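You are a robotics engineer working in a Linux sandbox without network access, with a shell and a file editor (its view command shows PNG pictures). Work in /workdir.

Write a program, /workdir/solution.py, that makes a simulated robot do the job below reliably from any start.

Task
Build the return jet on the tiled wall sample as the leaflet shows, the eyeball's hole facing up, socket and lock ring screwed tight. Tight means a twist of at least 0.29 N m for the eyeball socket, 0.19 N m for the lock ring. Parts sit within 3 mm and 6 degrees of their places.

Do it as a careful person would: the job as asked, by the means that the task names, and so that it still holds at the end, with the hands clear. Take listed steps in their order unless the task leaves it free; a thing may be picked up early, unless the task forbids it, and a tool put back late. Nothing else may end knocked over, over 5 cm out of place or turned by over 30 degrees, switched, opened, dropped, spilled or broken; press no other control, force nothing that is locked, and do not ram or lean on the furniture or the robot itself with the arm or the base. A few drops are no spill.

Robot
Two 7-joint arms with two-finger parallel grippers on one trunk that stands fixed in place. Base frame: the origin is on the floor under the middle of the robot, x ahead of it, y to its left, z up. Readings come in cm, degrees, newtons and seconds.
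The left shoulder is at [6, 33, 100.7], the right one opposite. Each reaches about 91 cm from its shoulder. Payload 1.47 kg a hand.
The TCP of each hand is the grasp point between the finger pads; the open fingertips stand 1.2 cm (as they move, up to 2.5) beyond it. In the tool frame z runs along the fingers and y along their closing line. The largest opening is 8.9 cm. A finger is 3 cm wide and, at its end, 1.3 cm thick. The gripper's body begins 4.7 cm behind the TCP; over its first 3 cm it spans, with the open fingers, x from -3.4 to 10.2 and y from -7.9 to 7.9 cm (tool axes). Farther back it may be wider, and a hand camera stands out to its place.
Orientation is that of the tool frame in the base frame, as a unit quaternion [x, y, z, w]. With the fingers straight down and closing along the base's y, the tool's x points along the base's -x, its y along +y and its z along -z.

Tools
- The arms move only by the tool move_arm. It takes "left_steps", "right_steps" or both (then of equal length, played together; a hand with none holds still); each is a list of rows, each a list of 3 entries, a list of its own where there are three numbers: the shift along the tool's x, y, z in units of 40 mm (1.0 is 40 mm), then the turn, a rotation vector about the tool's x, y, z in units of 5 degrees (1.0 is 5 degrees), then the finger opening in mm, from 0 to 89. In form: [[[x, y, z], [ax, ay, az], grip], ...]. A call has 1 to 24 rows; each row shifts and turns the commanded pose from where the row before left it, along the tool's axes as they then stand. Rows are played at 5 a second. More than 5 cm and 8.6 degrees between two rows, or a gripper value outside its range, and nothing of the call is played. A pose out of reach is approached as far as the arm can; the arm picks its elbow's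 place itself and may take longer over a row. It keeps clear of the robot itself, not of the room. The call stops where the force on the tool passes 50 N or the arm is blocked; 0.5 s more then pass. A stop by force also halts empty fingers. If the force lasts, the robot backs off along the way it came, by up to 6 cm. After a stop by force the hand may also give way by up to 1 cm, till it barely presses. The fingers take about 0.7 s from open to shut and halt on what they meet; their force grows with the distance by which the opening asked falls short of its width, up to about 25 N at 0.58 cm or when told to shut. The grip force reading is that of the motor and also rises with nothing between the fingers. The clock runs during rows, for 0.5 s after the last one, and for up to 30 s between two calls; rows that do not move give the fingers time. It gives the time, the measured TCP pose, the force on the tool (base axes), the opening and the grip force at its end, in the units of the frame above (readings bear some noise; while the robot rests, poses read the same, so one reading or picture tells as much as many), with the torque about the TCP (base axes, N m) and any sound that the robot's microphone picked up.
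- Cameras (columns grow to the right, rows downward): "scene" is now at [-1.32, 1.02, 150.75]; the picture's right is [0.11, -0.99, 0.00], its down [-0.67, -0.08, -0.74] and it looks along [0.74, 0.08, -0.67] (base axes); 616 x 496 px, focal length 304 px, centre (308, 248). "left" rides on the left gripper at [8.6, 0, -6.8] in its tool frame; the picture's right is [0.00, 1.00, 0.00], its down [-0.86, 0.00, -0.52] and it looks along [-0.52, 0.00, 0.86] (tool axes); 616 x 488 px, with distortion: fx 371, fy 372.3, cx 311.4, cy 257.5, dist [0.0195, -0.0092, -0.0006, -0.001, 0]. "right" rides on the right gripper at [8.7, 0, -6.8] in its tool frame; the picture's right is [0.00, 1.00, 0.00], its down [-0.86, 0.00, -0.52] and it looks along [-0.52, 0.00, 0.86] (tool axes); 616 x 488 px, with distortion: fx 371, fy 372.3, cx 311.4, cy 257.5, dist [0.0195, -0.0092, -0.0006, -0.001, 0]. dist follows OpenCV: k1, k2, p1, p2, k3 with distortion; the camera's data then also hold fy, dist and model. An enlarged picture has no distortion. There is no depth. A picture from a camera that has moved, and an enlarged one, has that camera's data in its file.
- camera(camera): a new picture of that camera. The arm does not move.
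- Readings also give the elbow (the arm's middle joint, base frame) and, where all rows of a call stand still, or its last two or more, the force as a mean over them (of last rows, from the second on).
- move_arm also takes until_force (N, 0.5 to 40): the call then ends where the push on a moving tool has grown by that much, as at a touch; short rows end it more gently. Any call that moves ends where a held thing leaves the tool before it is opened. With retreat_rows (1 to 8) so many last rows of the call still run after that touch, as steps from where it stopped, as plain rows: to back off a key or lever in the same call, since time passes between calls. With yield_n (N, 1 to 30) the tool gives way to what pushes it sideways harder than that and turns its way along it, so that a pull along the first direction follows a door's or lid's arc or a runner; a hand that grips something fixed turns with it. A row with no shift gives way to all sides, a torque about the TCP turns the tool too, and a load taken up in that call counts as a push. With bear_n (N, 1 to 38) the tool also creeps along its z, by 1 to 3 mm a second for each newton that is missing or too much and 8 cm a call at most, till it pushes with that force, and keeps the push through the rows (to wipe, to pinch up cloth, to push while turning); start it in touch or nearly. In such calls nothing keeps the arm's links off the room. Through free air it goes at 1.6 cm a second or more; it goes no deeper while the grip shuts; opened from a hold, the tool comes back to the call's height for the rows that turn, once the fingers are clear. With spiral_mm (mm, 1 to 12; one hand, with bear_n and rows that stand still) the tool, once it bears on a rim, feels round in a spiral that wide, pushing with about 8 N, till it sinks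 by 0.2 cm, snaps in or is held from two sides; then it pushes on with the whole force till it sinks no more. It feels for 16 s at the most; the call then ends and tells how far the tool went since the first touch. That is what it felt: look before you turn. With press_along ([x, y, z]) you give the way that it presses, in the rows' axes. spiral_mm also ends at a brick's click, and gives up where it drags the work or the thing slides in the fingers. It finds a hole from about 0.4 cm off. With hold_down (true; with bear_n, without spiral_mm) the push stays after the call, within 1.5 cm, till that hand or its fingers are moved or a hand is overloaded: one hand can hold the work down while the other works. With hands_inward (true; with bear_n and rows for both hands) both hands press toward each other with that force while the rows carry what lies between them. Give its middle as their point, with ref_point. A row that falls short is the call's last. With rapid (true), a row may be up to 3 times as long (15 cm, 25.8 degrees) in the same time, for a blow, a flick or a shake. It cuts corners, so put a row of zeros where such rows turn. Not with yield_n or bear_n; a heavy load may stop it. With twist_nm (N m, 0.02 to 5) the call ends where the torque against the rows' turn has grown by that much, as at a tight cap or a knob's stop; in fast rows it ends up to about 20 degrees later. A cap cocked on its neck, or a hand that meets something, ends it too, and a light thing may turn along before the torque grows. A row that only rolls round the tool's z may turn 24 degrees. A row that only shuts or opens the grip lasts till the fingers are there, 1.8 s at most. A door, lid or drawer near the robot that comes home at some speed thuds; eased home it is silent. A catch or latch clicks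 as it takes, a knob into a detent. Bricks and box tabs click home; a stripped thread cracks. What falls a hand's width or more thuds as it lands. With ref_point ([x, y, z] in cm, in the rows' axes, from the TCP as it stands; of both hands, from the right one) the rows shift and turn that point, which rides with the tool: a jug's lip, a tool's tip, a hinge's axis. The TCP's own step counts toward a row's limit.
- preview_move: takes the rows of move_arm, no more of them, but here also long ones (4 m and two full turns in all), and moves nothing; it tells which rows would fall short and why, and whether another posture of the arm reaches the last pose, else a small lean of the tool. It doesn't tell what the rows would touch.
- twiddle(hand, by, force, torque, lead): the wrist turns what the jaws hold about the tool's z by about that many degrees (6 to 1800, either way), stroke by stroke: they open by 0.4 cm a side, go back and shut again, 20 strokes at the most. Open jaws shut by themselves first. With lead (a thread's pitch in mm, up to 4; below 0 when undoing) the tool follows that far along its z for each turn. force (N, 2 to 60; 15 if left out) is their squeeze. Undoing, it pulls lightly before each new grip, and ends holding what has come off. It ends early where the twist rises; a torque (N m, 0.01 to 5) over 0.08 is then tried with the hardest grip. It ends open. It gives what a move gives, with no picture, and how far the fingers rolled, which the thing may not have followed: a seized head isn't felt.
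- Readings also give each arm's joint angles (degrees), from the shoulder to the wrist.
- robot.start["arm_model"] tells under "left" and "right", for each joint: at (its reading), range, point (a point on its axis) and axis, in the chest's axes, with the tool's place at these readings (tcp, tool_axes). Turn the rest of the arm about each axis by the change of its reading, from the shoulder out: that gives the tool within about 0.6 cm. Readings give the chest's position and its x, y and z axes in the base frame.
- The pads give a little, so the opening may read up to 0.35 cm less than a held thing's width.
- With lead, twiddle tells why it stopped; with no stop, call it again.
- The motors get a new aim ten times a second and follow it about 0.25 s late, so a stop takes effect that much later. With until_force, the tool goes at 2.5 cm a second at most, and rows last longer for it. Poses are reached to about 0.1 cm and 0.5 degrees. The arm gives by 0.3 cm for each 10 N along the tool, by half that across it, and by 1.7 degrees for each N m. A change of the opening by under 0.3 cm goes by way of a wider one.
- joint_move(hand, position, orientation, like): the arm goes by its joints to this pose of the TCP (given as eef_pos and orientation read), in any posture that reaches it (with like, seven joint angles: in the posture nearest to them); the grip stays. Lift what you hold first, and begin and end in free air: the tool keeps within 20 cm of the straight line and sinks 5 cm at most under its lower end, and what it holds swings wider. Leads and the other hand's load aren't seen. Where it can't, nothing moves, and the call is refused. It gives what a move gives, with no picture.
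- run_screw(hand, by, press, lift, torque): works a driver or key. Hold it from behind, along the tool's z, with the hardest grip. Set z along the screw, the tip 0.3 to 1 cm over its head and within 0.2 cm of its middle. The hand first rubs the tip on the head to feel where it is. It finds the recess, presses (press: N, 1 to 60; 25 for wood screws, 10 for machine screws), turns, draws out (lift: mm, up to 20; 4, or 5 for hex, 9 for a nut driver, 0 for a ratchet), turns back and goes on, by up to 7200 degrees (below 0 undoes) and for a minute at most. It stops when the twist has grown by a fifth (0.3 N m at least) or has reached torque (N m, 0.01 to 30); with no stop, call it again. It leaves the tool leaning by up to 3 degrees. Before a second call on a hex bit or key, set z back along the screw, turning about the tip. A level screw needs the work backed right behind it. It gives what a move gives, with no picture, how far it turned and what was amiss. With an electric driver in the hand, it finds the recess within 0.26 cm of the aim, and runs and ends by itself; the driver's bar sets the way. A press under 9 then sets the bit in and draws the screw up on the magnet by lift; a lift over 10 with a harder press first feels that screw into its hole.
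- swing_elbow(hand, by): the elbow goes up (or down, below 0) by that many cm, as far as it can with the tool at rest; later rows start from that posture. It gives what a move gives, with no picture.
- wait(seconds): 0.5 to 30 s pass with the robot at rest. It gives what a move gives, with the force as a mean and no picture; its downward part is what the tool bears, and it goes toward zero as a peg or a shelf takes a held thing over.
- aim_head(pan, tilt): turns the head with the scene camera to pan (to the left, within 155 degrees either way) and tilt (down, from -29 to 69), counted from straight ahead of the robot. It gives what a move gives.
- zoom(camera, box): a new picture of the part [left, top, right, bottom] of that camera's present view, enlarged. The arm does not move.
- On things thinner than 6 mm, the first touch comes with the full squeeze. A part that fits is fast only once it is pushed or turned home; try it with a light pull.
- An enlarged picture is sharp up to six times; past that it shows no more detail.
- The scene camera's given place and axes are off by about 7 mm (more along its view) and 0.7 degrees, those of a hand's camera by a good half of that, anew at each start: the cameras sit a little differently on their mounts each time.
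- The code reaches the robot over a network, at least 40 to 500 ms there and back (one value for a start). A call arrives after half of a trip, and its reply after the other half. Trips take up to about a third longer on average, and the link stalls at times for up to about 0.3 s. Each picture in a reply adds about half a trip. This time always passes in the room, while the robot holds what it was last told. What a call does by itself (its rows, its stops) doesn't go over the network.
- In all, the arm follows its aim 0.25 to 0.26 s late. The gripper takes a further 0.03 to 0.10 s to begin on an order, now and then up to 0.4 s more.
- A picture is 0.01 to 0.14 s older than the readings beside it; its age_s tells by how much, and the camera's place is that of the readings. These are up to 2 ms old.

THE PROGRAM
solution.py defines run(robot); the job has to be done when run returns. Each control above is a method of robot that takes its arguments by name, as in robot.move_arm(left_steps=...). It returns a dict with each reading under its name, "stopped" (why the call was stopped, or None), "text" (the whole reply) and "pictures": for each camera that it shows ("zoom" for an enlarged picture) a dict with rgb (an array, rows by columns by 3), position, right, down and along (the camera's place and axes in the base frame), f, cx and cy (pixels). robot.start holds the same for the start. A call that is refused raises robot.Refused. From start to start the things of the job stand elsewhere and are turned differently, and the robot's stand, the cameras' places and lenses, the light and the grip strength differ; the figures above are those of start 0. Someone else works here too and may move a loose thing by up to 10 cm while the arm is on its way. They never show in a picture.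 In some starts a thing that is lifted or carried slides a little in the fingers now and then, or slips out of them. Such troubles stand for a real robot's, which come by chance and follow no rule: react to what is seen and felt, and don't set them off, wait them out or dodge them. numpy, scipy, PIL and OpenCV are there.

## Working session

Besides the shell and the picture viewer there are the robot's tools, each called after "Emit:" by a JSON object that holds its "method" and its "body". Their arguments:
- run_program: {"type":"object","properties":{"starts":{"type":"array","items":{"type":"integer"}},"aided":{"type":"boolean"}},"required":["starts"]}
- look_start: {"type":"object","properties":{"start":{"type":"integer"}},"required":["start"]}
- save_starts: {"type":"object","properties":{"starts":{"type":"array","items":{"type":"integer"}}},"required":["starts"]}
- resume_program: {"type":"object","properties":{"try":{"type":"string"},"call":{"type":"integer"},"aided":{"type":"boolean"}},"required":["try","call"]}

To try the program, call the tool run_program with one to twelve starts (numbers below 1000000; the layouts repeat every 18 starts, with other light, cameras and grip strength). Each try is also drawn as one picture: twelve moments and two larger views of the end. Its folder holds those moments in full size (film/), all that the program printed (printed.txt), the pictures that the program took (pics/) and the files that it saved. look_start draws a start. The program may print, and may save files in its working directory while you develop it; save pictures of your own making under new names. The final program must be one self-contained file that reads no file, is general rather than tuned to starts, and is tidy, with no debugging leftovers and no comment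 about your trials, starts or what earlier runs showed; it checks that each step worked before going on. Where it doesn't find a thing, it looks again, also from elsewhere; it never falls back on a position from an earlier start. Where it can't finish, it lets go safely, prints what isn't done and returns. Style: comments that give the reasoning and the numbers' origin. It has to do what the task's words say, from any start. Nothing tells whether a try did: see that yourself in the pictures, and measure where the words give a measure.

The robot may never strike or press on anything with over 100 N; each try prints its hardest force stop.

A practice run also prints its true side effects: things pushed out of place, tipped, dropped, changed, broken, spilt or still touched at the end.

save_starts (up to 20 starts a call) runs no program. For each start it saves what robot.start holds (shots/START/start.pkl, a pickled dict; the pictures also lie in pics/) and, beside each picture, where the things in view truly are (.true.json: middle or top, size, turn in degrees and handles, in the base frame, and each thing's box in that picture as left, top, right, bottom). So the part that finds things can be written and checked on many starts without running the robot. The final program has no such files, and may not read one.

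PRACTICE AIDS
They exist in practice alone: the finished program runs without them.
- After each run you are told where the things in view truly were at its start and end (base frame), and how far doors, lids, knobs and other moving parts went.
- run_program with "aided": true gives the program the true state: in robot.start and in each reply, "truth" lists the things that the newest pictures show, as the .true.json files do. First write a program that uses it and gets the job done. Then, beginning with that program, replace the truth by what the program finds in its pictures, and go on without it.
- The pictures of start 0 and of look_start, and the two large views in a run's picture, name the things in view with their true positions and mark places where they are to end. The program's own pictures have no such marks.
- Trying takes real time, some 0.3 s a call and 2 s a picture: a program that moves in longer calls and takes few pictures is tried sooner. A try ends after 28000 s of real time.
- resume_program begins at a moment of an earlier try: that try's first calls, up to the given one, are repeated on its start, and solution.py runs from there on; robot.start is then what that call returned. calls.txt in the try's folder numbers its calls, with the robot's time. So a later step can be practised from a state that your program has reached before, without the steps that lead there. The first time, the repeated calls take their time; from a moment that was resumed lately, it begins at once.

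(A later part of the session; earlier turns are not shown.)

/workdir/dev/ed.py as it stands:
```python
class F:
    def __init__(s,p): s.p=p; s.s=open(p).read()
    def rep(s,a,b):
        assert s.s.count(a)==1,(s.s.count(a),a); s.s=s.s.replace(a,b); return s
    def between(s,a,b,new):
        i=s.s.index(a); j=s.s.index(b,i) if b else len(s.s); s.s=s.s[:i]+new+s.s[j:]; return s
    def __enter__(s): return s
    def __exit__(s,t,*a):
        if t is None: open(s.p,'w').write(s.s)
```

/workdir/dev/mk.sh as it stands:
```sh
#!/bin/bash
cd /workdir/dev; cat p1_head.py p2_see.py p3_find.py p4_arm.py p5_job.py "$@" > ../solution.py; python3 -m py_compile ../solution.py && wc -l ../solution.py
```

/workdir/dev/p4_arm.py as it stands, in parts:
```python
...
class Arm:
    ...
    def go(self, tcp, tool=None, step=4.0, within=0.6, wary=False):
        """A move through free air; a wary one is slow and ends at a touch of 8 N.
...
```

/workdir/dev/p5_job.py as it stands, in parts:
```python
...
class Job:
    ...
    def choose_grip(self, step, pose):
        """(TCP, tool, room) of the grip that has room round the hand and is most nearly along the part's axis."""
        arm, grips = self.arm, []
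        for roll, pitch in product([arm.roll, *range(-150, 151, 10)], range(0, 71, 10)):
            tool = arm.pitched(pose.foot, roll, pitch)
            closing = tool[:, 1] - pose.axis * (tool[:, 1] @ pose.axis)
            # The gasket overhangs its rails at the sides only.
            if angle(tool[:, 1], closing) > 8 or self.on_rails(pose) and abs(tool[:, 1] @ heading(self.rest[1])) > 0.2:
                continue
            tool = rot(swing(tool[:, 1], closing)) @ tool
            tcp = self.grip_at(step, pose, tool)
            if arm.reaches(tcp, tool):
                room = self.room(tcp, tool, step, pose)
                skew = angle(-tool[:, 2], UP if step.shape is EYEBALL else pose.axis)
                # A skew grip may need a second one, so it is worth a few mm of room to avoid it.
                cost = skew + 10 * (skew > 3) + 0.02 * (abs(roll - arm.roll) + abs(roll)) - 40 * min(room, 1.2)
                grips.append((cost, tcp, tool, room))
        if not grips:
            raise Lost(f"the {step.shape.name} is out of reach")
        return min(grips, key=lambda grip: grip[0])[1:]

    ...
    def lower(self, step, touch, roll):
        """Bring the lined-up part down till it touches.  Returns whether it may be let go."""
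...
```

```bash
cd /workdir/dev; cp p5_job.py bak/p5_job_049.py; python3 - <<'E'
from ed import F
with F('p5_job.py') as f:
    f.rep("""                continue
            if self.lower(step, touch, roll):""","""                continue
            arm.go(tcp, tool, within=0.07)
            if self.lower(step, touch, roll):""")
E
cat x4.py; echo ------; cat dbg.py; echo -----; cat x2.py x11.py; ./mk.sh dbg.py x4.py
```

```text
# the ball is let in tilted and accepted so, to try the final check
_hold=Job.holding
def _h(self,step,level,roll):
    if step.shape is EYEBALL:
        tool=self.arm.pitched(self.foot,0,_T)
        return self.foot + UP * (level + step.shape.height / 2) - tool @ step.shape.middle(self.held), tool
    return _hold(self,step,level,roll)
Job.holding=_h
_ri=Job.roll_to_insert
Job.roll_to_insert=lambda s,st: 0 if st.shape is EYEBALL else _ri(s,st)
class _Skip(Exception): pass
_w=Job.wipe_upright
def _wi(self,step,pose):
    if LOCK_RING not in self.fitted: raise _Skip
    _w(self,step,pose)
Job.wipe_upright=_wi
_i2=Job.install
def _in(self,step):
    try: _i2(self,step)
    except _Skip: del self.places[EYEBALL]; self.fitted[EYEBALL]=step.seat; _log('#### SKIPPED')
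Job.install=_in
_run4=run
def run(robot):
    global _T
    _T=20 if robot.start['left_eef_pos'][0]>44 else 11
    _run4(robot)
------


# ======== development wrapper
import time as _time
np.set_printoptions(suppress=True,precision=2,linewidth=220)
_LOG=open('log.txt','w')
_S=dict(n=0,t=0,truth={},k=0)
def _log(*a):
    print('%4d %6.1f'%(_S['n'],_S['t']),*a,file=_LOG,flush=True)
class _Proxy:
    def __init__(s,r): s._r=r; s.start=r.start; s.Refused=r.Refused
    def __getattr__(s,n):
        f=getattr(s._r,n)
        def g(**k):
            _S['n']+=1
            r=f(**k); _S['t']=r.get('time',_S['t'])
            if 'truth' in r and r.get('pictures'): _S['truth']={t['name']:t for t in r['truth']}
            e=r.get('right_elbow')
            if e: _S['j']=(r['left_joint angles'],r['right_joint angles'])
            if e and (e[1]<-43 and abs(e[1]-_S.get('e',0))>2 or n=='swing_elbow'): _S['e']=e[1]; _log('    elbow',n,e,r['right_joint angles'])
            if r.get('stopped'): _log('    stop',n,r['stopped'][:110])
            if n=='twiddle': _log('    twiddle',k['by'],k['torque'],'rolled',r.get('fingers rolled'),r[k['hand']+'_eef_pos'])
            return r
        return g
def _tr(shape):
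    t=_S['truth'].get(shape.name)
    return '' if not t else 'TRUE %s z%s tilt %s'%(t['centre'],t['foot_top_z'],t['tilt'])
def _ps(shape,p): return 'mid %s foot z %.2f tilt %.1f'%(shape.middle(p),p.foot[2],angle(p.axis,UP))
_fit0=fits
def fits(view,shape,guesses,*a,**k):
    F=_fit0(view,shape,guesses,*a,**k); f=max(F,key=lambda f:f.match)
    if f.match>0.45: _log('      fit',shape.name,'n%d %.2f'%(len(guesses),f.match),_ps(shape,f.pose),_tr(shape))
    else: _log('      low',shape.name,'n%d %.2f'%(len(guesses),f.match))
    return F
def _wrap(name):
    f=getattr(Job,name)
    def g(self,*a,**k):
        a0=getattr(getattr(a[0],'shape',None),'name','') if a and isinstance(a[0],Step) else ''
        if name not in ('' if self.arm.twisted else 'straighten','choose_grip','see_held','reach_round','start_thread'): _log(name,a0,self.arm.name,np.round(self.arm.reply[self.arm.name+'_joint angles']) if name in ('approach','straighten','find_fitting') else '')
        r=f(self,*a,**k); A=self.arm
        if name=='choose_grip':
            ro,le=A.angles(r[0],r[1]); _log('    grip',r[0],'roll %.0f lean %.1f room %.2f'%(ro,np.linalg.norm(le),r[2]))
        if name=='see_held': _log('    held',self.held.foot,'skew %.1f gap %.2f'%(angle(self.held.axis,-UP),A.gap))
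        if name=='reach_round': _log('    reached',A.tcp-a[2])
        if name=='start_thread': _log('   ',name,self.carried().foot-self.foot,A.reply[A.name+'_wrist_force'])
        if name=='calibrate': _log('    mount',A.mount,'foot',self.foot,'square %.0f'%self.square)
        return r
    setattr(Job,name,g)
for _n in 'straighten find_fitting calibrate survey search approach choose_grip reach_round pick see_held set_down insert nudge press_gasket wipe_upright start_thread screw recover'.split():
    if hasattr(Job,_n): _wrap(_n)
import pickle as _pk
_inst=Job.install
def _install(self,step):
    _pk.dump(dict(n=_S['n'],arm=self.arm.name,foot=self.foot,square=self.square,rest=self.rest,places={k.name:tuple(v) for k,v in self.places.items()},
        fitted={k.name:v for k,v in self.fitted.items()},arms=[(a.mount,a.wood,a.opening) for a in self.arms]),open('state%d.pkl'%STEPS.index(step),'wb'))
    _log('=== install',step.shape.name); _inst(self,step)
Job.install=_install
def _load(robot,path):
    S0=_pk.load(open('/workdir/shots/%d/start.pkl'%(int(path.split('_start')[1].split('/')[0])%18),'rb'))
    robot.start=dict(robot.wait(seconds=0.5)); robot.start.setdefault('arm_model',S0['arm_model'])
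    robot.start['pictures']={n:robot.camera(camera=n)['pictures'][n] for n in ('left','right')}
    D=_pk.load(open(path,'rb')); N={p.name:p for p in PARTS}; j=Job(robot)
    j.foot,j.square,j.rest=D['foot'],D['square'],D['rest']; j.places={N[k]:Pose(*v) for k,v in D['places'].items()}; j.fitted={N[k]:v for k,v in D['fitted'].items()}
    for a,(m,w,o) in zip(j.arms,D['arms']): a.mount,a.wood,a.opening=m,w,o
    j.arm=[a for a in j.arms if a.name==D['arm']][0]; return j
_init=Trouble.__init__
def _ti(self,*a): _log('!! TROUBLE',*a,_S.get('j')); _init(self,*a)
Trouble.__init__=_ti
_run=run
_lg=Job.let_go
def _let(self,step,pose): _log('    letgo',step.shape.middle(self.carried())-self.foot-UP*step.shape.height/2); _lg(self,step,pose)
Job.let_go=_let
def run(robot):
    t=_time.process_time(); P=_Proxy(robot); _run(P); P.aim_head(pan=0,tilt=45); P.camera(camera='scene')
    _log('FINAL',' | '.join(_tr(p)[5:] for p in PARTS)); _log('END cpu %.0f'%(_time.process_time()-t))
-----
# drop experiments: the first time each part is carried, it is let go in a set way
_DROPS=None
_carry=Job.carry
def _c(self,step,point):
    todo=_DROPS.get(step.shape.name)
    if todo:
        off,lean=todo.pop(0); a=self.arm; sh=step.shape
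        tgt=self.foot+np.array(off,float)
        _carry(self,step,tgt)
        tool=rot(lean)@a.tool
        a.go(tgt-tool@sh.middle(self.held),tool,step=1.5,wary=True)
        a.grip(8.9); a.go(a.tcp+UP*2); _log('#### DROPPED',sh.name,off,lean)
        raise Trouble('dropped')
    _carry(self,step,point)
Job.carry=_c
_run2=run
def run(robot):
    global _DROPS
    _DROPS=_PLAN(robot)
    _run2(robot)
def _PLAN(robot): return {'lock ring':[((-1,2.8,7.2),(0,0,0))]}
1555 ../solution.py
```

Emit:
{"method": "run_program", "body": {"starts": [1,2,3,4], "aided": true}}

```text
start 1: the program ran to its end; ended at 652 s after 304 calls; force stops 0; side effects: none; picture: runs/050_start1/film.png
truly, at the start (base frame, cm): rubber gasket middle [62.1, 22.7, 75.9], turned -83.0 degrees; face ring middle [81.8, 17.8, 74.5], turned -95.0 degrees; jet eyeball middle [66.4, -16.9, 75.4], turned -62.0 degrees; eyeball socket middle [58.3, -20.9, 76.2], turned -89.0 degrees; lock ring middle [77.2, -24.7, 75.1], turned -90.0 degrees; gasket rest middle [62.1, 22.7, 74.8], turned -83.0 degrees; tiled wall sample middle [65.5, 0.0, 76.5], turned -90.0 degrees
truly, at the end (base frame, cm): rubber gasket middle [65.5, 0.0, 78.5], turned -100.0 degrees; face ring middle [65.5, 0.0, 79.2], turned -113.0 degrees; jet eyeball middle [65.5, -0.1, 81.9], turned 18.0 degrees; eyeball socket middle [65.5, -0.1, 79.6], turned 61.0 degrees; lock ring middle [65.5, -0.1, 82.0], turned -78.0 degrees; gasket rest middle [62.1, 22.7, 74.8], turned -83.0 degrees
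The rubber gasket is in place.
The face ring is in place.
Looking again: a move stopped in row 1 (right hand): the force on the tool changed by as much as was asked.
The eyeball socket is in place and holds 0.45 N m.
The lock ring is in place and holds 0.34 N m.
Slackening the lock ring: the eyeball has rolled.
The jet eyeball is in place.
The lock ring is in place and holds 0.34 N m.
The eyeball's hole faces up, 0.2 degrees off.

start 2: the program ran to its end; ended at 651 s after 291 calls; force stops 0; side effects: none; picture: runs/050_start2/film.png
truly, at the start (base frame, cm): rubber gasket middle [58.7, 25.7, 75.9], turned -96.0 degrees; face ring middle [73.8, 25.9, 74.5], turned -121.0 degrees; jet eyeball middle [70.1, -22.0, 75.4], turned -99.0 degrees; eyeball socket middle [61.9, -23.1, 76.2], turned -113.0 degrees; lock ring middle [81.6, -22.0, 75.1], turned -84.0 degrees; scaled impeller middle [57.0, 82.0, 77.5], turned -90.0 degrees; tiled wall sample middle [65.5, 0.0, 76.5], turned -90.0 degrees; scrap tray middle [70.5, 78.0, 75.7], turned -90.0 degrees
truly, at the end (base frame, cm): rubber gasket middle [65.6, 0.0, 78.5], turned -112.0 degrees; face ring middle [65.5, 0.0, 79.2], turned -144.0 degrees; jet eyeball middle [65.5, 0.0, 81.9], turned -72.0 degrees; eyeball socket middle [65.5, 0.0, 79.6], turned 41.0 degrees; lock ring middle [65.5, 0.0, 82.0], turned -96.0 degrees; gasket rest middle [58.7, 25.7, 74.8], turned -96.0 degrees
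The rubber gasket is in place.
The face ring is in place.
The eyeball socket is in place and holds 0.45 N m.
The lock ring is in place and holds 0.34 N m.
Slackening the lock ring: the eyeball has rolled.
The jet eyeball is in place.
The lock ring is in place and holds 0.34 N m.
The eyeball's hole faces up, 0.0 degrees off.

start 3: the program ran to its end; ended at 624 s after 272 calls; force stops 0; side effects: none; picture: runs/050_start3/film.png
truly, at the start (base frame, cm): rubber gasket middle [63.0, 27.0, 75.9], turned -94.0 degrees; face ring middle [80.1, 22.4, 74.5], turned -71.0 degrees; jet eyeball middle [69.1, -16.7, 75.4], turned -60.0 degrees; eyeball socket middle [56.5, -20.4, 76.2], turned -113.0 degrees; lock ring middle [68.4, -27.9, 75.1], turned -69.0 degrees; gasket rest middle [63.0, 27.0, 74.8], turned -94.0 degrees; tiled wall sample middle [65.5, 0.0, 76.5], turned -90.0 degrees
truly, at the end (base frame, cm): rubber gasket middle [65.5, -0.1, 78.5], turned -117.0 degrees; face ring middle [65.5, 0.0, 79.2], turned -91.0 degrees; jet eyeball middle [65.5, 0.0, 82.0], turned -89.0 degrees; eyeball socket middle [65.5, 0.0, 79.6], turned 37.0 degrees; lock ring middle [65.5, 0.0, 82.0], turned -77.0 degrees; gasket rest middle [63.1, 27.1, 74.8], turned -94.0 degrees
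The rubber gasket is in place.
The face ring is in place.
The eyeball socket is in place and holds 0.45 N m.
The lock ring is in place and holds 0.34 N m.
Slackening the lock ring: the eyeball has rolled.
The jet eyeball is in place.
The lock ring is in place and holds 0.34 N m.
The eyeball's hole faces up, 0.5 degrees off.

start 4: the program ran to its end; ended at 718 s after 325 calls; force stops 0; side effects: none; picture: runs/050_start4/film.png
truly, at the start (base frame, cm): rubber gasket middle [62.6, 25.8, 75.9], turned -92.0 degrees; face ring middle [75.6, 23.6, 74.5], turned -96.0 degrees; jet eyeball middle [72.7, -18.3, 75.4], turned -77.0 degrees; eyeball socket middle [60.4, -18.3, 76.2], turned -127.0 degrees; lock ring middle [89.8, -14.6, 75.1], turned -92.0 degrees; tiled wall sample middle [65.5, 0.0, 76.5], turned -90.0 degrees; gasket rest middle [62.6, 25.8, 74.8], turned -92.0 degrees
truly, at the end (base frame, cm): rubber gasket middle [65.4, -0.1, 78.5], turned -114.0 degrees; face ring middle [65.5, 0.0, 79.2], turned -112.0 degrees; jet eyeball middle [65.5, 0.0, 81.9], turned -137.0 degrees; eyeball socket middle [65.5, 0.0, 79.6], turned 19.0 degrees; lock ring middle [65.5, 0.0, 82.0], turned -110.0 degrees; gasket rest middle [62.6, 25.8, 74.8], turned -92.0 degrees
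The rubber gasket is in place.
Looking again: the face ring is not where it was.
The face ring is in place.
The eyeball socket is in place and holds 0.45 N m.
The lock ring is in place and holds 0.34 N m.
Slackening the lock ring: the eyeball has rolled.
The jet eyeball is in place.
The lock ring is in place and holds 0.34 N m.
The eyeball's hole faces up, 0.2 degrees off.
```

```bash
cd /workdir; grep -n -B22 -A30 "TROUBLE" runs/050_start1/log.txt | cut -c1-230
```

```text
77- 108  152.1     stop move_arm stopped in row 9 (left hand): the force on the tool changed by as much as was asked; the commanded pose now li
78- 108  152.1     letgo [-0.01 -0.05  0.7 ]
79- 109  153.0 approach face ring left [ 39.  39. -11. 102. -20.  13.  41.]
80- 109  153.0     grip [65.54 -0.03 80.14] roll 0 lean 0.0 room -0.07
81- 113  157.3       fit face ring n1 0.94 mid [65.48 -0.03 79.24] foot z 78.73 tilt 0.1 TRUE [65.4, 0.0, 79.2] z[78.7, 79.8] tilt 0
82- 113  157.3       fit face ring n1 0.78 mid [65.48 -0.03 79.01] foot z 79.52 tilt 179.4 TRUE [65.4, 0.0, 79.2] z[78.7, 79.8] tilt 0
83- 113  157.3       fit wall fitting n1 0.87 mid [65.56 -0.06 78.64] foot z 78.29 tilt 0.0 
84- 113  157.3 === install eyeball socket
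85- 113  157.3 approach eyeball socket left [25. 51.  7. 63. -6. 67.  3.]
86- 116  164.2     grip [ 58.26 -20.83  78.65] roll -0 lean 0.0 room 3.24
87- 119  169.1       fit eyeball socket n1 0.93 mid [ 58.25 -20.9   76.21] foot z 74.02 tilt 0.2 TRUE [58.3, -20.9, 76.2] z[74.0, 78.4] tilt 0
88- 119  169.1       low eyeball socket n1 0.35
89- 119  169.1 pick eyeball socket right 
90- 119  169.1     grip [ 58.23 -20.91  78.65] roll 0 lean 0.0 room 3.31
91- 123  175.7     reached [ 0.04 -0.07 -0.14]
92- 126  180.1       fit eyeball socket n1 0.91 mid [ 58.61 -21.02  82.21] foot z 80.02 tilt 0.2 TRUE [58.6, -21.0, 82.2] z[80.0, 84.4] tilt 0
93- 126  180.1     held [-0.05  0.02  4.51] skew 0.1 gap 5.60
94- 126  180.1 insert eyeball socket right 
95- 132  190.6       fit eyeball socket n1 0.92 mid [65.57 -0.07 83.33] foot z 81.14 tilt 0.1 TRUE [65.6, -0.1, 83.3] z[81.1, 85.5] tilt 0
96- 132  190.6     held [-0.02  0.    4.53] skew 0.2 gap 5.60
97- 132  190.6       low wall fitting n1 0.41
98- 134  193.6     stop move_arm stopped in row 1 (right hand): the force on the tool changed by as much as was asked; the commanded pose now l
99: 134  193.6 !! TROUBLE a move stopped in row 1 (right hand): the force on the tool changed by as much as was asked ([5.0, -15.2, -4.5, 117.8, -1.1, 77.4, 1.3], [11.4, 55.2, 32.2, 61.6, -27.9, 69.9, -137.8])
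100- 134  193.6 recover eyeball socket right 
101- 134  193.6 find_fitting  right [  11.   55.   32.   62.  -28.   70. -138.]
102- 138  200.3       fit wall fitting n1 0.48 mid [65.48  0.01 78.64] foot z 78.29 tilt 0.0 
103- 138  200.3 insert eyeball socket right 
104- 141  206.5       fit eyeball socket n1 0.94 mid [65.46 -0.07 83.41] foot z 81.22 tilt 0.4 TRUE [65.5, -0.1, 83.4] z[81.2, 85.6] tilt 1
105- 141  206.5     held [-0.   -0.03  4.48] skew 0.1 gap 5.60
106- 141  206.5       fit wall fitting n1 0.87 mid [65.5  -0.04 78.64] foot z 78.29 tilt 0.0 
107- 145  209.8       fit eyeball socket n1 0.91 mid [65.56  0.   81.02] foot z 78.83 tilt 0.2 TRUE [65.6, 0.0, 81.0] z[78.8, 83.2] tilt 0
108- 145  209.8     held [-0.07  0.    4.52] skew 0.4 gap 5.60
109- 146  211.9     stop move_arm stopped in row 7 (right hand): the force on the tool changed by as much as was asked; the commanded pose now l
110- 148  220.6     start_thread [ 0.04  0.02 -0.41] [-3.7, -1.2, 4.9]
111- 148  220.6     letgo [ 0.04  0.   -0.41]
112- 149  222.0 approach eyeball socket right [ 41.  53. -21.  63.  18.  66. 142.]
113- 149  222.0     grip [65.5  -0.06 82.75] roll 30 lean 0.4 room 1.20
114- 153  228.0       fit eyeball socket n1 0.85 mid [65.52 -0.04 80.08] foot z 77.89 tilt 0.2 TRUE [65.5, -0.1, 80.1] z[77.9, 82.3] tilt 0
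115- 153  228.0       low eyeball socket n1 0.43
116- 153  228.0       fit wall fitting n1 0.94 mid [65.51 -0.04 78.64] foot z 78.29 tilt 0.0 
117- 153  228.0 screw eyeball socket right 
118- 160  238.6     reached [-0.08 -0.09  0.12]
119- 165  299.7     stop twiddle the twist at the wrist rose to the torque asked for
120- 165  299.7     twiddle 926.1550069654422 0.1 rolled 779.0 [65.57, -0.12, 82.09]
121- 166  311.0     stop twiddle the twist at the wrist rose to the torque asked for
122- 166  311.0     twiddle 200 0.1 rolled 0.0 [65.53, -0.08, 82.06]
123- 167  322.4     stop twiddle the twist at the wrist rose to the torque asked for
124- 167  322.4     twiddle 50 0.45 rolled 0.0 [65.57, -0.1, 81.99]
125- 168  333.5     stop twiddle the twist at the wrist rose to the torque asked for
126- 168  333.5     twiddle 50 0.45 rolled 1.0 [65.55, -0.09, 81.99]
127- 168  333.5 approach eyeball socket right [32. 52. -5. 64.  4. 65. 68.]
128- 168  333.5     grip [65.51 -0.04 82.05] roll 70 lean 0.0 room 0.53
129- 170  335.2       fit eyeball socket n1 0.82 mid [65.53 -0.09 79.62] foot z 77.43 tilt 0.2 TRUE [65.5, -0.1, 79.6] z[77.4, 81.8] tilt 0
```

```bash
cd /workdir; ls runs/050_start1/pics | sed -n 1,200p | tr '\n' ' '; sed -n 128,146p runs/050_start1/calls.txt | cut -c1-200; grep -h "wall fitting n1 " runs/04[5-9]*/log.txt runs/050*/log.txt | awk '{for(i=1;i<=NF;i++) if($i=="n1") print $(i+1)}' | sort -n | awk '{a[int($1*20)]++} END{for(k=0;k<=20;k++) if(a[k]) print k/20, a[k]}'
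```

```text
000_left.json 000_left.png 000_right.json 000_right.png 000_scene.json 000_scene.png 007_scene.json 007_scene.png 009_zoom.json 009_zoom.png 011_zoom.json 011_zoom.png 015_zoom.json 015_zoom.png 019_zoom.json 019_zoom.png 024_zoom.json 024_zoom.png 030_zoom.json 030_zoom.png 031_zoom.json 031_zoom.png 032_zoom.json 032_zoom.png 034_zoom.json 034_zoom.png 035_zoom.json 035_zoom.png 041_zoom.json 041_zoom.png 043_zoom.json 043_zoom.png 047_zoom.json 047_zoom.png 051_zoom.json 051_zoom.png 056_zoom.json 056_zoom.png 062_zoom.json 062_zoom.png 063_zoom.json 063_zoom.png 064_zoom.json 064_zoom.png 068_zoom.json 068_zoom.png 076_zoom.json 076_zoom.png 082_zoom.json 082_zoom.png 091_zoom.json 091_zoom.png 096_zoom.json 096_zoom.png 109_zoom.json 109_zoom.png 117_zoom.json 117_zoom.png 123_zoom.json 123_zoom.png 129_zoom.json 129_zoom.png 135_zoom.json 135_zoom.png 143_zoom.json 143_zoom.png 151_zoom.json 151_zoom.png 158_zoom.json 158_zoom.png 165_zoom.json 165_zoom.png 168_zoom.json 168_zoom.png 172_zoom.json 172_zoom.png 182_zoom.json 182_zoom.png 202_zoom.json 202_zoom.png 206_zoom.json 206_zoom.png 212_zoom.json 212_zoom.png 219_zoom.json 219_zoom.png 228_zoom.json 228_zoom.png 232_zoom.json 232_zoom.png 237_zoom.json 237_zoom.png 244_zoom.json 244_zoom.png 248_zoom.json 248_zoom.png 256_zoom.json 256_zoom.png 263_zoom.json 263_zoom.png 268_zoom.json 268_zoom.png 274_zoom.json 274_zoom.png 283_zoom.json 283_zoom.png 300_zoom.json 300_zoom.png 301_zoom.json 301_zoom.png 314_zoom.json 314_zoom.png 321_zoom.json 321_zoom.png 324_zoom.json 324_zoom.png 342_zoom.json 342_zoom.png 343_zoom.json 343_zoom.png 347_scene.json 347_scene.png 128 183.4 s move_arm
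129 185.5 s move_arm
130 189.9 s move_arm
131 190.6 s move_arm
132 190.7 s zoom
133 191.7 s move_arm
134 193.6 s move_arm
135 194.4 s move_arm
136 199.4 s move_arm
137 200.3 s move_arm
138 200.4 s zoom
139 201.4 s move_arm
140 206.5 s move_arm
141 206.5 s zoom
142 207.6 s move_arm
143 209.1 s move_arm
144 209.8 s move_arm
145 209.9 s zoom
146 211.9 s move_arm
0.4 1
0.45 3
0.5 1
0.55 2
0.6 4
0.65 3
0.7 4
0.75 8
0.8 14
0.85 72
0.9 152
0.95 46
```

```bash
cd /workdir; cat runs/050_start1/pics/143_zoom.json; echo; grep -n "zoom\|camera" runs/050_start1/calls.txt | awk '{print NR, $0}' | sed -n 25,36p; grep -h "wall fitting n1 0\.[4-6]" runs/04[5-9]*/log.txt runs/050*/log.txt /dev/null -H | cut -c1-150; cat mont.py
```

```text
{"position": [66.57, -18.84, 90.25], "right": [0.2281, -0.9736, -0.0016], "down": [-0.8345, -0.1964, 0.5149], "along": [-0.5017, -0.1161, -0.8573], "f": 833.0, "cx": 305.1, "cy": 240.3, "age_s": 0.031}
25 90:90 128.0 s zoom
26 97:97 138.2 s zoom
27 102:102 145.7 s zoom
28 107:107 149.6 s zoom
29 113:113 157.3 s zoom
30 119:119 169.2 s zoom
31 126:126 180.2 s zoom
32 132:132 190.7 s zoom
33 138:138 200.4 s zoom
34 141:141 206.5 s zoom
35 145:145 209.9 s zoom
36 153:153 228.1 s zoom
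runs/045_start36/log.txt: 205  444.7       fit wall fitting n1 0.69 mid [65.53  0.06 78.61] foot z 78.26 tilt 0.0 
runs/045_start36/log.txt: 238  511.7       fit wall fitting n1 0.55 mid [65.55  0.1  78.61] foot z 78.26 tilt 0.0 
runs/045_start36/log.txt: 247  529.8       fit wall fitting n1 0.57 mid [65.56  0.12 78.61] foot z 78.26 tilt 0.0 
runs/045_start500002/log.txt:  74  114.4       fit wall fitting n1 0.54 mid [65.5   0.08 78.62] foot z 78.27 tilt 0.0 
runs/045_start67/log.txt: 128  193.9       fit wall fitting n1 0.46 mid [65.32 -0.16 78.66] foot z 78.31 tilt 0.0 
runs/049_start73/log.txt:  33   55.0       fit wall fitting n1 0.64 mid [65.91  0.   79.18] foot z 78.83 tilt 6.2 
runs/049_start73/log.txt: 107  165.4       fit wall fitting n1 0.61 mid [65.19  0.08 78.67] foot z 78.32 tilt 0.0 
runs/049_start74/log.txt:  33   68.6       fit wall fitting n1 0.64 mid [65.59 -0.74 78.83] foot z 78.49 tilt 10.0 
runs/049_start79/log.txt: 108  193.6       fit wall fitting n1 0.61 mid [65.33  0.05 78.66] foot z 78.31 tilt 0.0 
runs/049_start79/log.txt: 138  250.2       fit wall fitting n1 0.49 mid [65.52 -0.03 78.66] foot z 78.31 tilt 0.0 
runs/049_start80/log.txt: 105  175.2       fit wall fitting n1 0.65 mid [65.52  0.06 78.66] foot z 78.31 tilt 0.0 
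runs/050_start1/log.txt:  34   51.2       fit wall fitting n1 0.65 mid [65.7  -0.03 78.79] foot z 78.45 tilt 8.0 
runs/050_start1/log.txt: 132  190.6       low wall fitting n1 0.41
runs/050_start1/log.txt: 138  200.3       fit wall fitting n1 0.48 mid [65.48  0.01 78.64] foot z 78.29 tilt 0.0 
import sys
from PIL import Image, ImageDraw
def mont(out, files, cols=2, scale=1.0):
    ims=[Image.open(f).convert('RGB') for f in files]
    w=int(max(i.width for i in ims)*scale); h=int(max(i.height for i in ims)*scale)
    rows=(len(ims)+cols-1)//cols
    M=Image.new('RGB',(w*cols,h*rows))
    for k,(i,f) in enumerate(zip(ims,files)):
        i=i.resize((int(i.width*scale),int(i.height*scale)),Image.LANCZOS)
        ImageDraw.Draw(i).text((3,3),'/'.join(f.split('/')[-3:]),fill=(255,255,0))
        M.paste(i,((k%cols)*w,(k//cols)*h))
    M.save(out)
if __name__=='__main__':
    mont(sys.argv[1],sys.argv[4:],int(sys.argv[2]),float(sys.argv[3]))
```

```bash
cd /workdir; ls runs/050_start1/pics/*zoom.png | sed -n 29,36p; F=$(ls runs/050_start1/pics/*zoom.png | sed -n '31,34p'); python3 mont.py /tmp/m1.png 2 1 $F
```

```text
runs/050_start1/pics/143_zoom.png
runs/050_start1/pics/151_zoom.png
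runs/050_start1/pics/158_zoom.png
runs/050_start1/pics/165_zoom.png
runs/050_start1/pics/168_zoom.png
runs/050_start1/pics/172_zoom.png
runs/050_start1/pics/182_zoom.png
runs/050_start1/pics/202_zoom.png
```

View /tmp/m1.png

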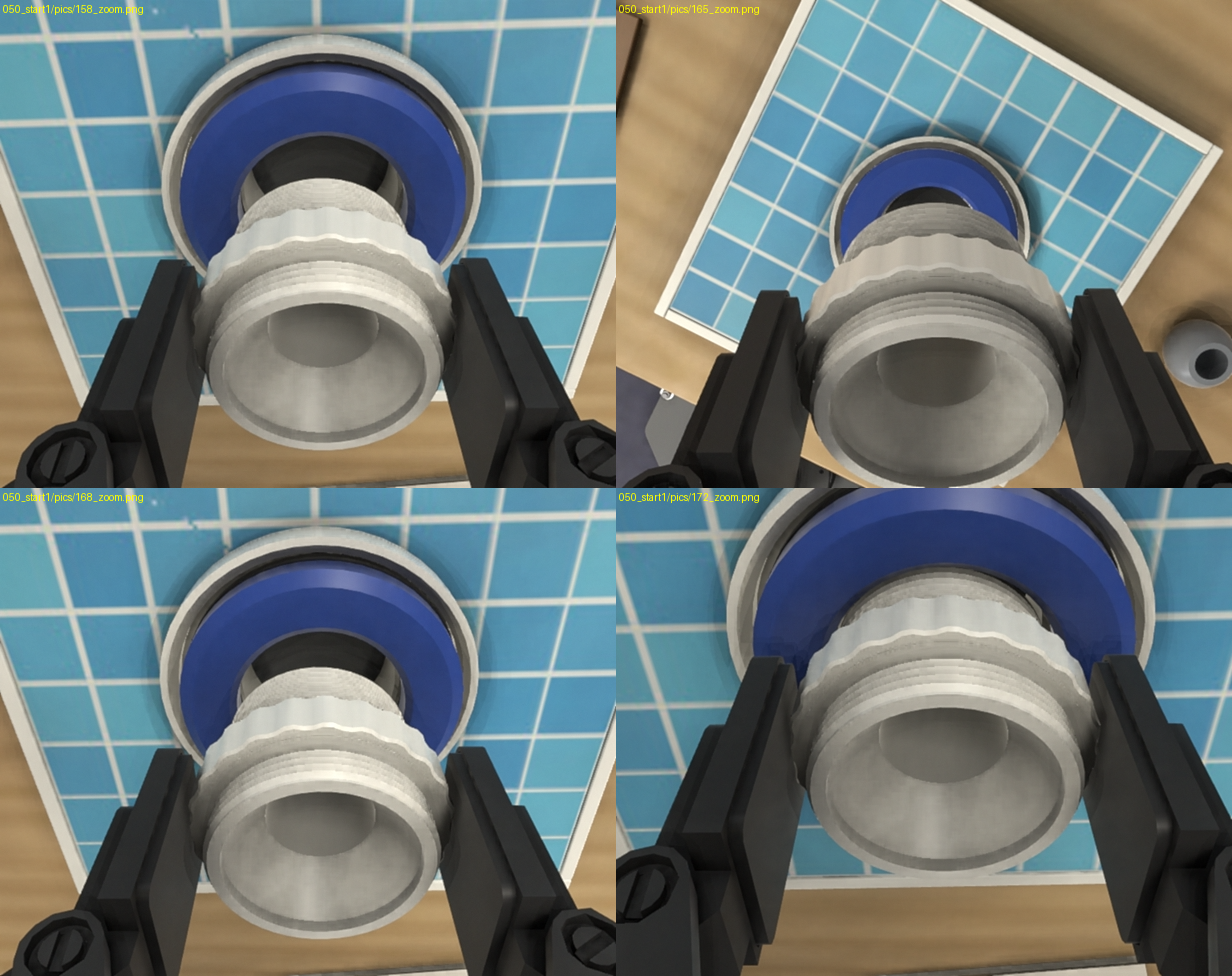

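```bash
cd /workdir/dev; cat pic.py fake.py; cat t15.py; ls ../runs | tail -40 | tr '\n' ' '; ls ../runs/049_start73 ../runs/049_start73/pics | head -30
```

```text
# picture file for call number n of a run
import glob,re
def pic(run,n):
    L=[l.split() for l in open('/workdir/runs/%s/calls.txt'%run)]
    k=sum(1 for l in L if l and l[0].isdigit() and int(l[0])<=n and l[3]=='zoom')
    return sorted(glob.glob('/workdir/runs/%s/pics/*_zoom.png'%run))[k-1]
if __name__=='__main__':
    import sys; print(' '.join(pic(a.split(':')[0],int(a.split(':')[1])) for a in sys.argv[1:]))
from off import *
for _f in ('p4_arm.py','p5_job.py'): exec(open('/workdir/dev/'+_f).read())
class R:
    Refused=KeyError
    start=pickle.load(open('/workdir/shots/0/start.pkl','rb'))
def job(n,arm):
    j=Job(R()); j.foot=np.array([65.5,0,78.3]); j.square=0; j.fitted={s.shape:s.seat for s in STEPS[:n]}; j.arm=j.arms[arm]; return j
import pickle,numpy as np
from scipy.spatial.transform import Rotation as R
np.set_printoptions(suppress=True,precision=1,linewidth=200)
S=pickle.load(open('/workdir/shots/0/start.pkl','rb')); M=S['arm_model']['left']
def fk(q):
    T=np.eye(4); pts=[]
    for k in range(7):
        r=R.from_rotvec(np.array(M['axis'][k])*np.radians(q[k]-M['at'][k])).as_matrix(); p=np.array(M['point'][k])
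        pts.append(T[:3,:3]@p+T[:3,3]+S['chest position'])
        A=np.eye(4); A[:3,:3]=r; A[:3,3]=p-r@p; T=T@A
    return T[:3,:3]@np.array(M['tcp'])+T[:3,3]+S['chest position'],T[:3,:3]@np.array(M['tool_axes']).T,pts
if __name__=='__main__':
  g=[14,-10,-2,136,-1,14,1]
  for n,a,b in (('ref',[95,-11.3,-66.7,124.2,109.1,-20.7,-108.6],g),('ref',[131.3,-18.9,-101.5,103.2,137.2,-38.6,-143],g),('ok',[142,14,-123,135,79,2,-66],g),('ok',[105,69,-110,136,106,55,-62],g),('ok',[129,22,-137,118,15,80,-13],[1,-15,-1,118,0,77,0])):
    a,b=np.array(a,float),np.array(b,float)
    P=np.array([fk(a+s*(b-a))[0] for s in np.linspace(0,1,11)])
    print(n,P[0],P[-1],'max off',np.linalg.norm(P-P[0],axis=1).max().round(1),'z',P[:,2])
037_start36 037_start500002 037_start53 037_start67 038_start36 039_start36 040_start36 040_start500002 040_start53 040_start67 041_start36 041_start500002 041_start53 041_start67 042_start36 043_start36 044_start36 045_start36 045_start500002 045_start53 045_start67 046_start53 047_start53 048_start53 049_start72 049_start73 049_start74 049_start75 049_start76 049_start77 049_start78 049_start79 049_start80 049_start81 049_start82 049_start83 050_start1 050_start2 050_start3 050_start4 ../runs/049_start73:
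calls.txt
film
film.png
log.txt
pics
printed.txt
solution.py
state0.pkl
state1.pkl
state2.pkl
state3.pkl
state4.pkl

../runs/049_start73/pics:
000_left.json
000_left.png
000_right.json
000_right.png
000_scene.json
000_scene.png
008_scene.json
008_scene.png
010_zoom.json
010_zoom.png
013_zoom.json
013_zoom.png
017_zoom.json
017_zoom.png
021_zoom.json
```

```bash
cd /workdir/dev; cat off.py; for r in 049_start73 049_start79 045_start67 045_start500002 049_start80 045_start36; do echo == $r; grep -B4 -A3 "wall fitting n1 0\.[4-6]" ../runs/$r/log.txt | grep -v "^--" | cut -c1-170 | tail -16; done; nproc
```

```text
import json, glob, pickle, time, sys
from PIL import Image
for _f in ('p1_head.py','p2_see.py','p3_find.py'): exec(open('/workdir/dev/'+_f).read())
np.set_printoptions(suppress=True,precision=3,linewidth=200)
def load(path,mount=np.zeros(6),gap=8.9,hand=True):
    j=json.load(open(path.replace('.png','.json'))); j['rgb']=np.array(Image.open(path).convert('RGB'))
    v=View(j,mount)
    if hand:
        C=np.array([[0,1,0],[-.855,0,-.519],[-.519,0,.855]]).T
        tool=v.stated[1]@C.T; v.hand=(v.stated[0]-tool@[8.68,0,-6.73],tool,gap)
    return v
def draw(v,items,text=''):
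    im=v.rgb.copy()
    for shape,pose,*o in items:
        P,px,n=v.outline(shape,pose,*o)
        if len(P)==0: continue
        off,c=v.edges(px,n,2.0); ok=(c>FAINT)&(abs(off)<max(1,0.03*v.scale(pose.foot)))
        for u,k in zip(px,ok): cv2.circle(im,(int(round(u[0]*16)),int(round(u[1]*16))),20,(0,255,0) if k else (255,0,0),-1,cv2.LINE_AA,4)
    cv2.putText(im,text,(5,18),0,0.55,(255,255,0),2)
    return im
def grid(ims,cols,out,scale=1.0):
    ims=[cv2.resize(i,(int(616*scale),int(488*scale)),interpolation=cv2.INTER_AREA) for i in ims]
    while len(ims)%cols: ims.append(ims[0]*0)
    Image.fromarray(np.vstack([np.hstack(ims[i:i+cols]) for i in range(0,len(ims),cols)])).save(out)
== 049_start73
  27   41.6       fit jet eyeball n1 0.98 mid [ 66.41 -16.93  75.51] foot z 76.96 tilt 179.7 TRUE [66.4, -16.9, 75.4] z[74.0, 76.9] tilt 0
  28   41.6       fit lock ring n1 0.80 mid [ 77.22 -24.87  75.08] foot z 73.98 tilt 0.8 TRUE [77.2, -24.7, 75.1] z[74.0, 76.2] tilt 0
  28   41.6       low lock ring n1 0.38
  30   50.1 find_fitting  left [  2. -16.  -1. 118.  -1.  77.   0.]
  33   55.0       fit wall fitting n1 0.64 mid [65.91  0.   79.18] foot z 78.83 tilt 6.2 
  33   55.0 calibrate  left 
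  35   56.5       fit wall fitting n27 0.97 mid [66.02  0.01 79.27] foot z 78.92 tilt 0.2 
  38   61.7       fit wall fitting n27 0.94 mid [65.43  0.75 79.02] foot z 78.67 tilt 0.2 
 103  157.5     held [-1.26  0.01  1.54] skew 30.5 gap 8.33
 103  157.5 insert face ring left 
 107  165.4       fit face ring n1 0.86 mid [65.43 -0.17 82.55] foot z 82.04 tilt 0.5 TRUE [65.6, -0.2, 82.5] z[81.9, 83.1] tilt 1
 107  165.4     held [-1.24  0.05  1.56] skew 30.1 gap 8.33
 107  165.4       fit wall fitting n1 0.61 mid [65.19  0.08 78.67] foot z 78.32 tilt 0.0 
 109  168.0       fit face ring n1 0.89 mid [65.16  0.04 80.43] foot z 79.92 tilt 0.2 TRUE [65.3, 0.0, 80.4] z[79.8, 81.0] tilt 0
 109  168.0     held [-1.24  0.05  1.54] skew 30.3 gap 8.33
 110  170.7     stop move_arm stopped in row 9 (left hand): the force on the tool changed by as much as was asked; the commanded pose now li
== 049_start79
 106  191.6     held [-1.44 -0.02  1.65] skew 33.6 gap 8.24
 106  191.6       fit wall fitting n1 0.79 mid [65.56  0.04 78.66] foot z 78.31 tilt 0.0 
 108  193.6       fit face ring n1 0.82 mid [65.49 -0.03 82.45] foot z 81.94 tilt 0.2 TRUE [65.4, 0.0, 82.5] z[81.9, 83.0] tilt 0
 108  193.6     held [-1.43 -0.01  1.64] skew 33.6 gap 8.24
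 108  193.6       fit wall fitting n1 0.61 mid [65.33  0.05 78.66] foot z 78.31 tilt 0.0 
 110  196.0       fit face ring n1 0.87 mid [65.34  0.07 80.2 ] foot z 79.69 tilt 0.0 TRUE [65.3, 0.0, 80.2] z[79.6, 80.8] tilt 0
 110  196.0     held [-1.38 -0.03  1.66] skew 33.4 gap 8.24
 111  199.5     stop move_arm stopped in row 10 (left hand): the force on the tool changed by as much as was asked; the commanded pose now l
 134  242.7     stop move_arm stopped in row 1 (right hand): the force on the tool changed by as much as was asked; the commanded pose now l
 134  242.7 !! TROUBLE a move stopped in row 1 (right hand): the force on the tool changed by as much as was asked ([9.1, -15.6, -7.9, 118.3, -2.2, 77.1, 2.1], [11.3, 55.
 134  242.7 recover eyeball socket right 
 134  242.7 find_fitting  right [  11.   56.   33.   61.  -28.   71. -138.]
 138  250.2       fit wall fitting n1 0.49 mid [65.52 -0.03 78.66] foot z 78.31 tilt 0.0 
 138  250.2 insert eyeball socket right 
 141  257.2       fit eyeball socket n1 0.88 mid [65.5   0.   83.31] foot z 81.12 tilt 0.4 TRUE [65.5, 0.0, 83.2] z[81.0, 85.5] tilt 0
 141  257.2     held [ 0.07 -0.04  4.69] skew 0.5 gap 5.67
== 045_start67
 123  189.0     stop move_arm stopped in row 1 (right hand): the held thing left the tool; the commanded pose is now the measured one
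 123  189.0 !! TROUBLE a move stopped in row 1 (right hand): the held thing left the tool ([-8.7, -15.3, 7.6, 117.7, 2.2, 77.6, -2.1], [11.9, 14.5, 5.0, 119.5, -1.4, 45.7
 123  189.0 recover eyeball socket right 
 124  190.4 find_fitting  right [ 12.  15.   5. 120.  -1.  46.   1.]
 128  193.9       fit wall fitting n1 0.46 mid [65.32 -0.16 78.66] foot z 78.31 tilt 0.0 
 128  193.9 search eyeball socket right 
 128  193.9 survey  right 
 132  196.9       low eyeball socket n1 0.41
== 045_start500002
  70  110.5     stop move_arm stopped in row 1 (left hand): the force on the tool changed by as much as was asked; the commanded pose now li
  70  110.5 !! TROUBLE a move stopped in row 1 (left hand): the force on the tool changed by as much as was asked ([19.6, 54.6, 10.4, 61.3, 3.4, 65.9, -4.7], [3.5, -15.1,
  70  110.5 recover rubber gasket left 
  70  110.5 find_fitting  left [20. 55. 10. 61.  3. 66. -5.]
  74  114.4       fit wall fitting n1 0.54 mid [65.5   0.08 78.62] foot z 78.27 tilt 0.0 
  74  114.4 insert rubber gasket left 
  77  118.4       fit rubber gasket n1 0.73 mid [65.59  0.08 82.71] foot z 82.55 tilt 7.9 TRUE [65.6, 0.0, 82.8] z[82.0, 83.7] tilt 8
  77  118.4     held [-0.19 -0.15  0.29] skew 19.3 gap 7.83
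== 049_start80
 101  168.4 approach face ring left [  13.   57.   28.   64.  -26.   66. -128.]
 101  168.4     grip [65.53  0.08 80.16] roll 20 lean 0.0 room -0.07
 105  175.2       fit face ring n1 0.94 mid [65.42  0.03 79.18] foot z 78.67 tilt 0.2 TRUE [65.4, -0.1, 79.2] z[78.7, 79.8] tilt 0
 105  175.2       fit face ring n1 0.80 mid [65.42  0.04 78.93] foot z 79.44 tilt 179.2 TRUE [65.4, -0.1, 79.2] z[78.7, 79.8] tilt 0
 105  175.2       fit wall fitting n1 0.65 mid [65.52  0.06 78.66] foot z 78.31 tilt 0.0 
 105  175.2 === install eyeball socket
 105  175.2 approach eyeball socket left [ 24.  51.   9.  62.  -8.  67. -17.]
 108  182.3     grip [ 56.78 -17.76  78.66] roll -0 lean 0.0 room 1.31
== 045_start36
 209  448.1       fit lock ring n2 0.64 mid [63.4   9.77 75.27] foot z 74.21 tilt 15.5 TRUE [63.0, 9.1, 79.2] z[78.0, 80.4] tilt 178
 231  494.9 recover lock ring left 
 231  494.9 straighten  left [ 108.  118. -108.  130.  118.   69. -176.]
 234  503.0     elbow swing_elbow [3.18, -33.58, 130.29] [5.2, -15.9, -4.5, 118.4, -1.4, 77.1, 1.2]
 235  508.5 find_fitting  left [ 14. -10.  -2. 136.  -2.  14.   1.]
 238  511.7       fit wall fitting n1 0.55 mid [65.55  0.1  78.61] foot z 78.26 tilt 0.0 
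 238  511.7 set_down lock ring left 
 240  514.6       fit lock ring n1 0.77 mid [58.71  6.44 94.01] foot z 94.70 tilt 129.0 TRUE [58.7, 6.4, 94.1] z[90.7, 97.4] tilt 128
 240  514.6     held [-0.37 -0.1   1.55] skew 109.0 gap 5.62
 244  524.0 !! TROUBLE the left hand does not get to [58.7 -6.9 92.6] ([49.7, 51.8, 6.7, 57.9, -54.6, 91.2, -57.4], [5.2, -15.9, -4.5, 118.4, -1.4, 77.1, 1.2])
 244  524.0 recover lock ring left 
 244  524.0 find_fitting  left [ 50.  52.   7.  58. -55.  91. -57.]
 247  529.8       fit wall fitting n1 0.57 mid [65.56  0.12 78.61] foot z 78.26 tilt 0.0 
 247  529.8 set_down lock ring left 
 249  532.5       fit lock ring n1 0.76 mid [58.74  6.69 93.9 ] foot z 94.59 tilt 128.6 TRUE [58.7, 6.6, 94.0] z[90.6, 97.3] tilt 128
 249  532.5     held [-0.45 -0.1   1.62] skew 109.0 gap 5.62
2
```

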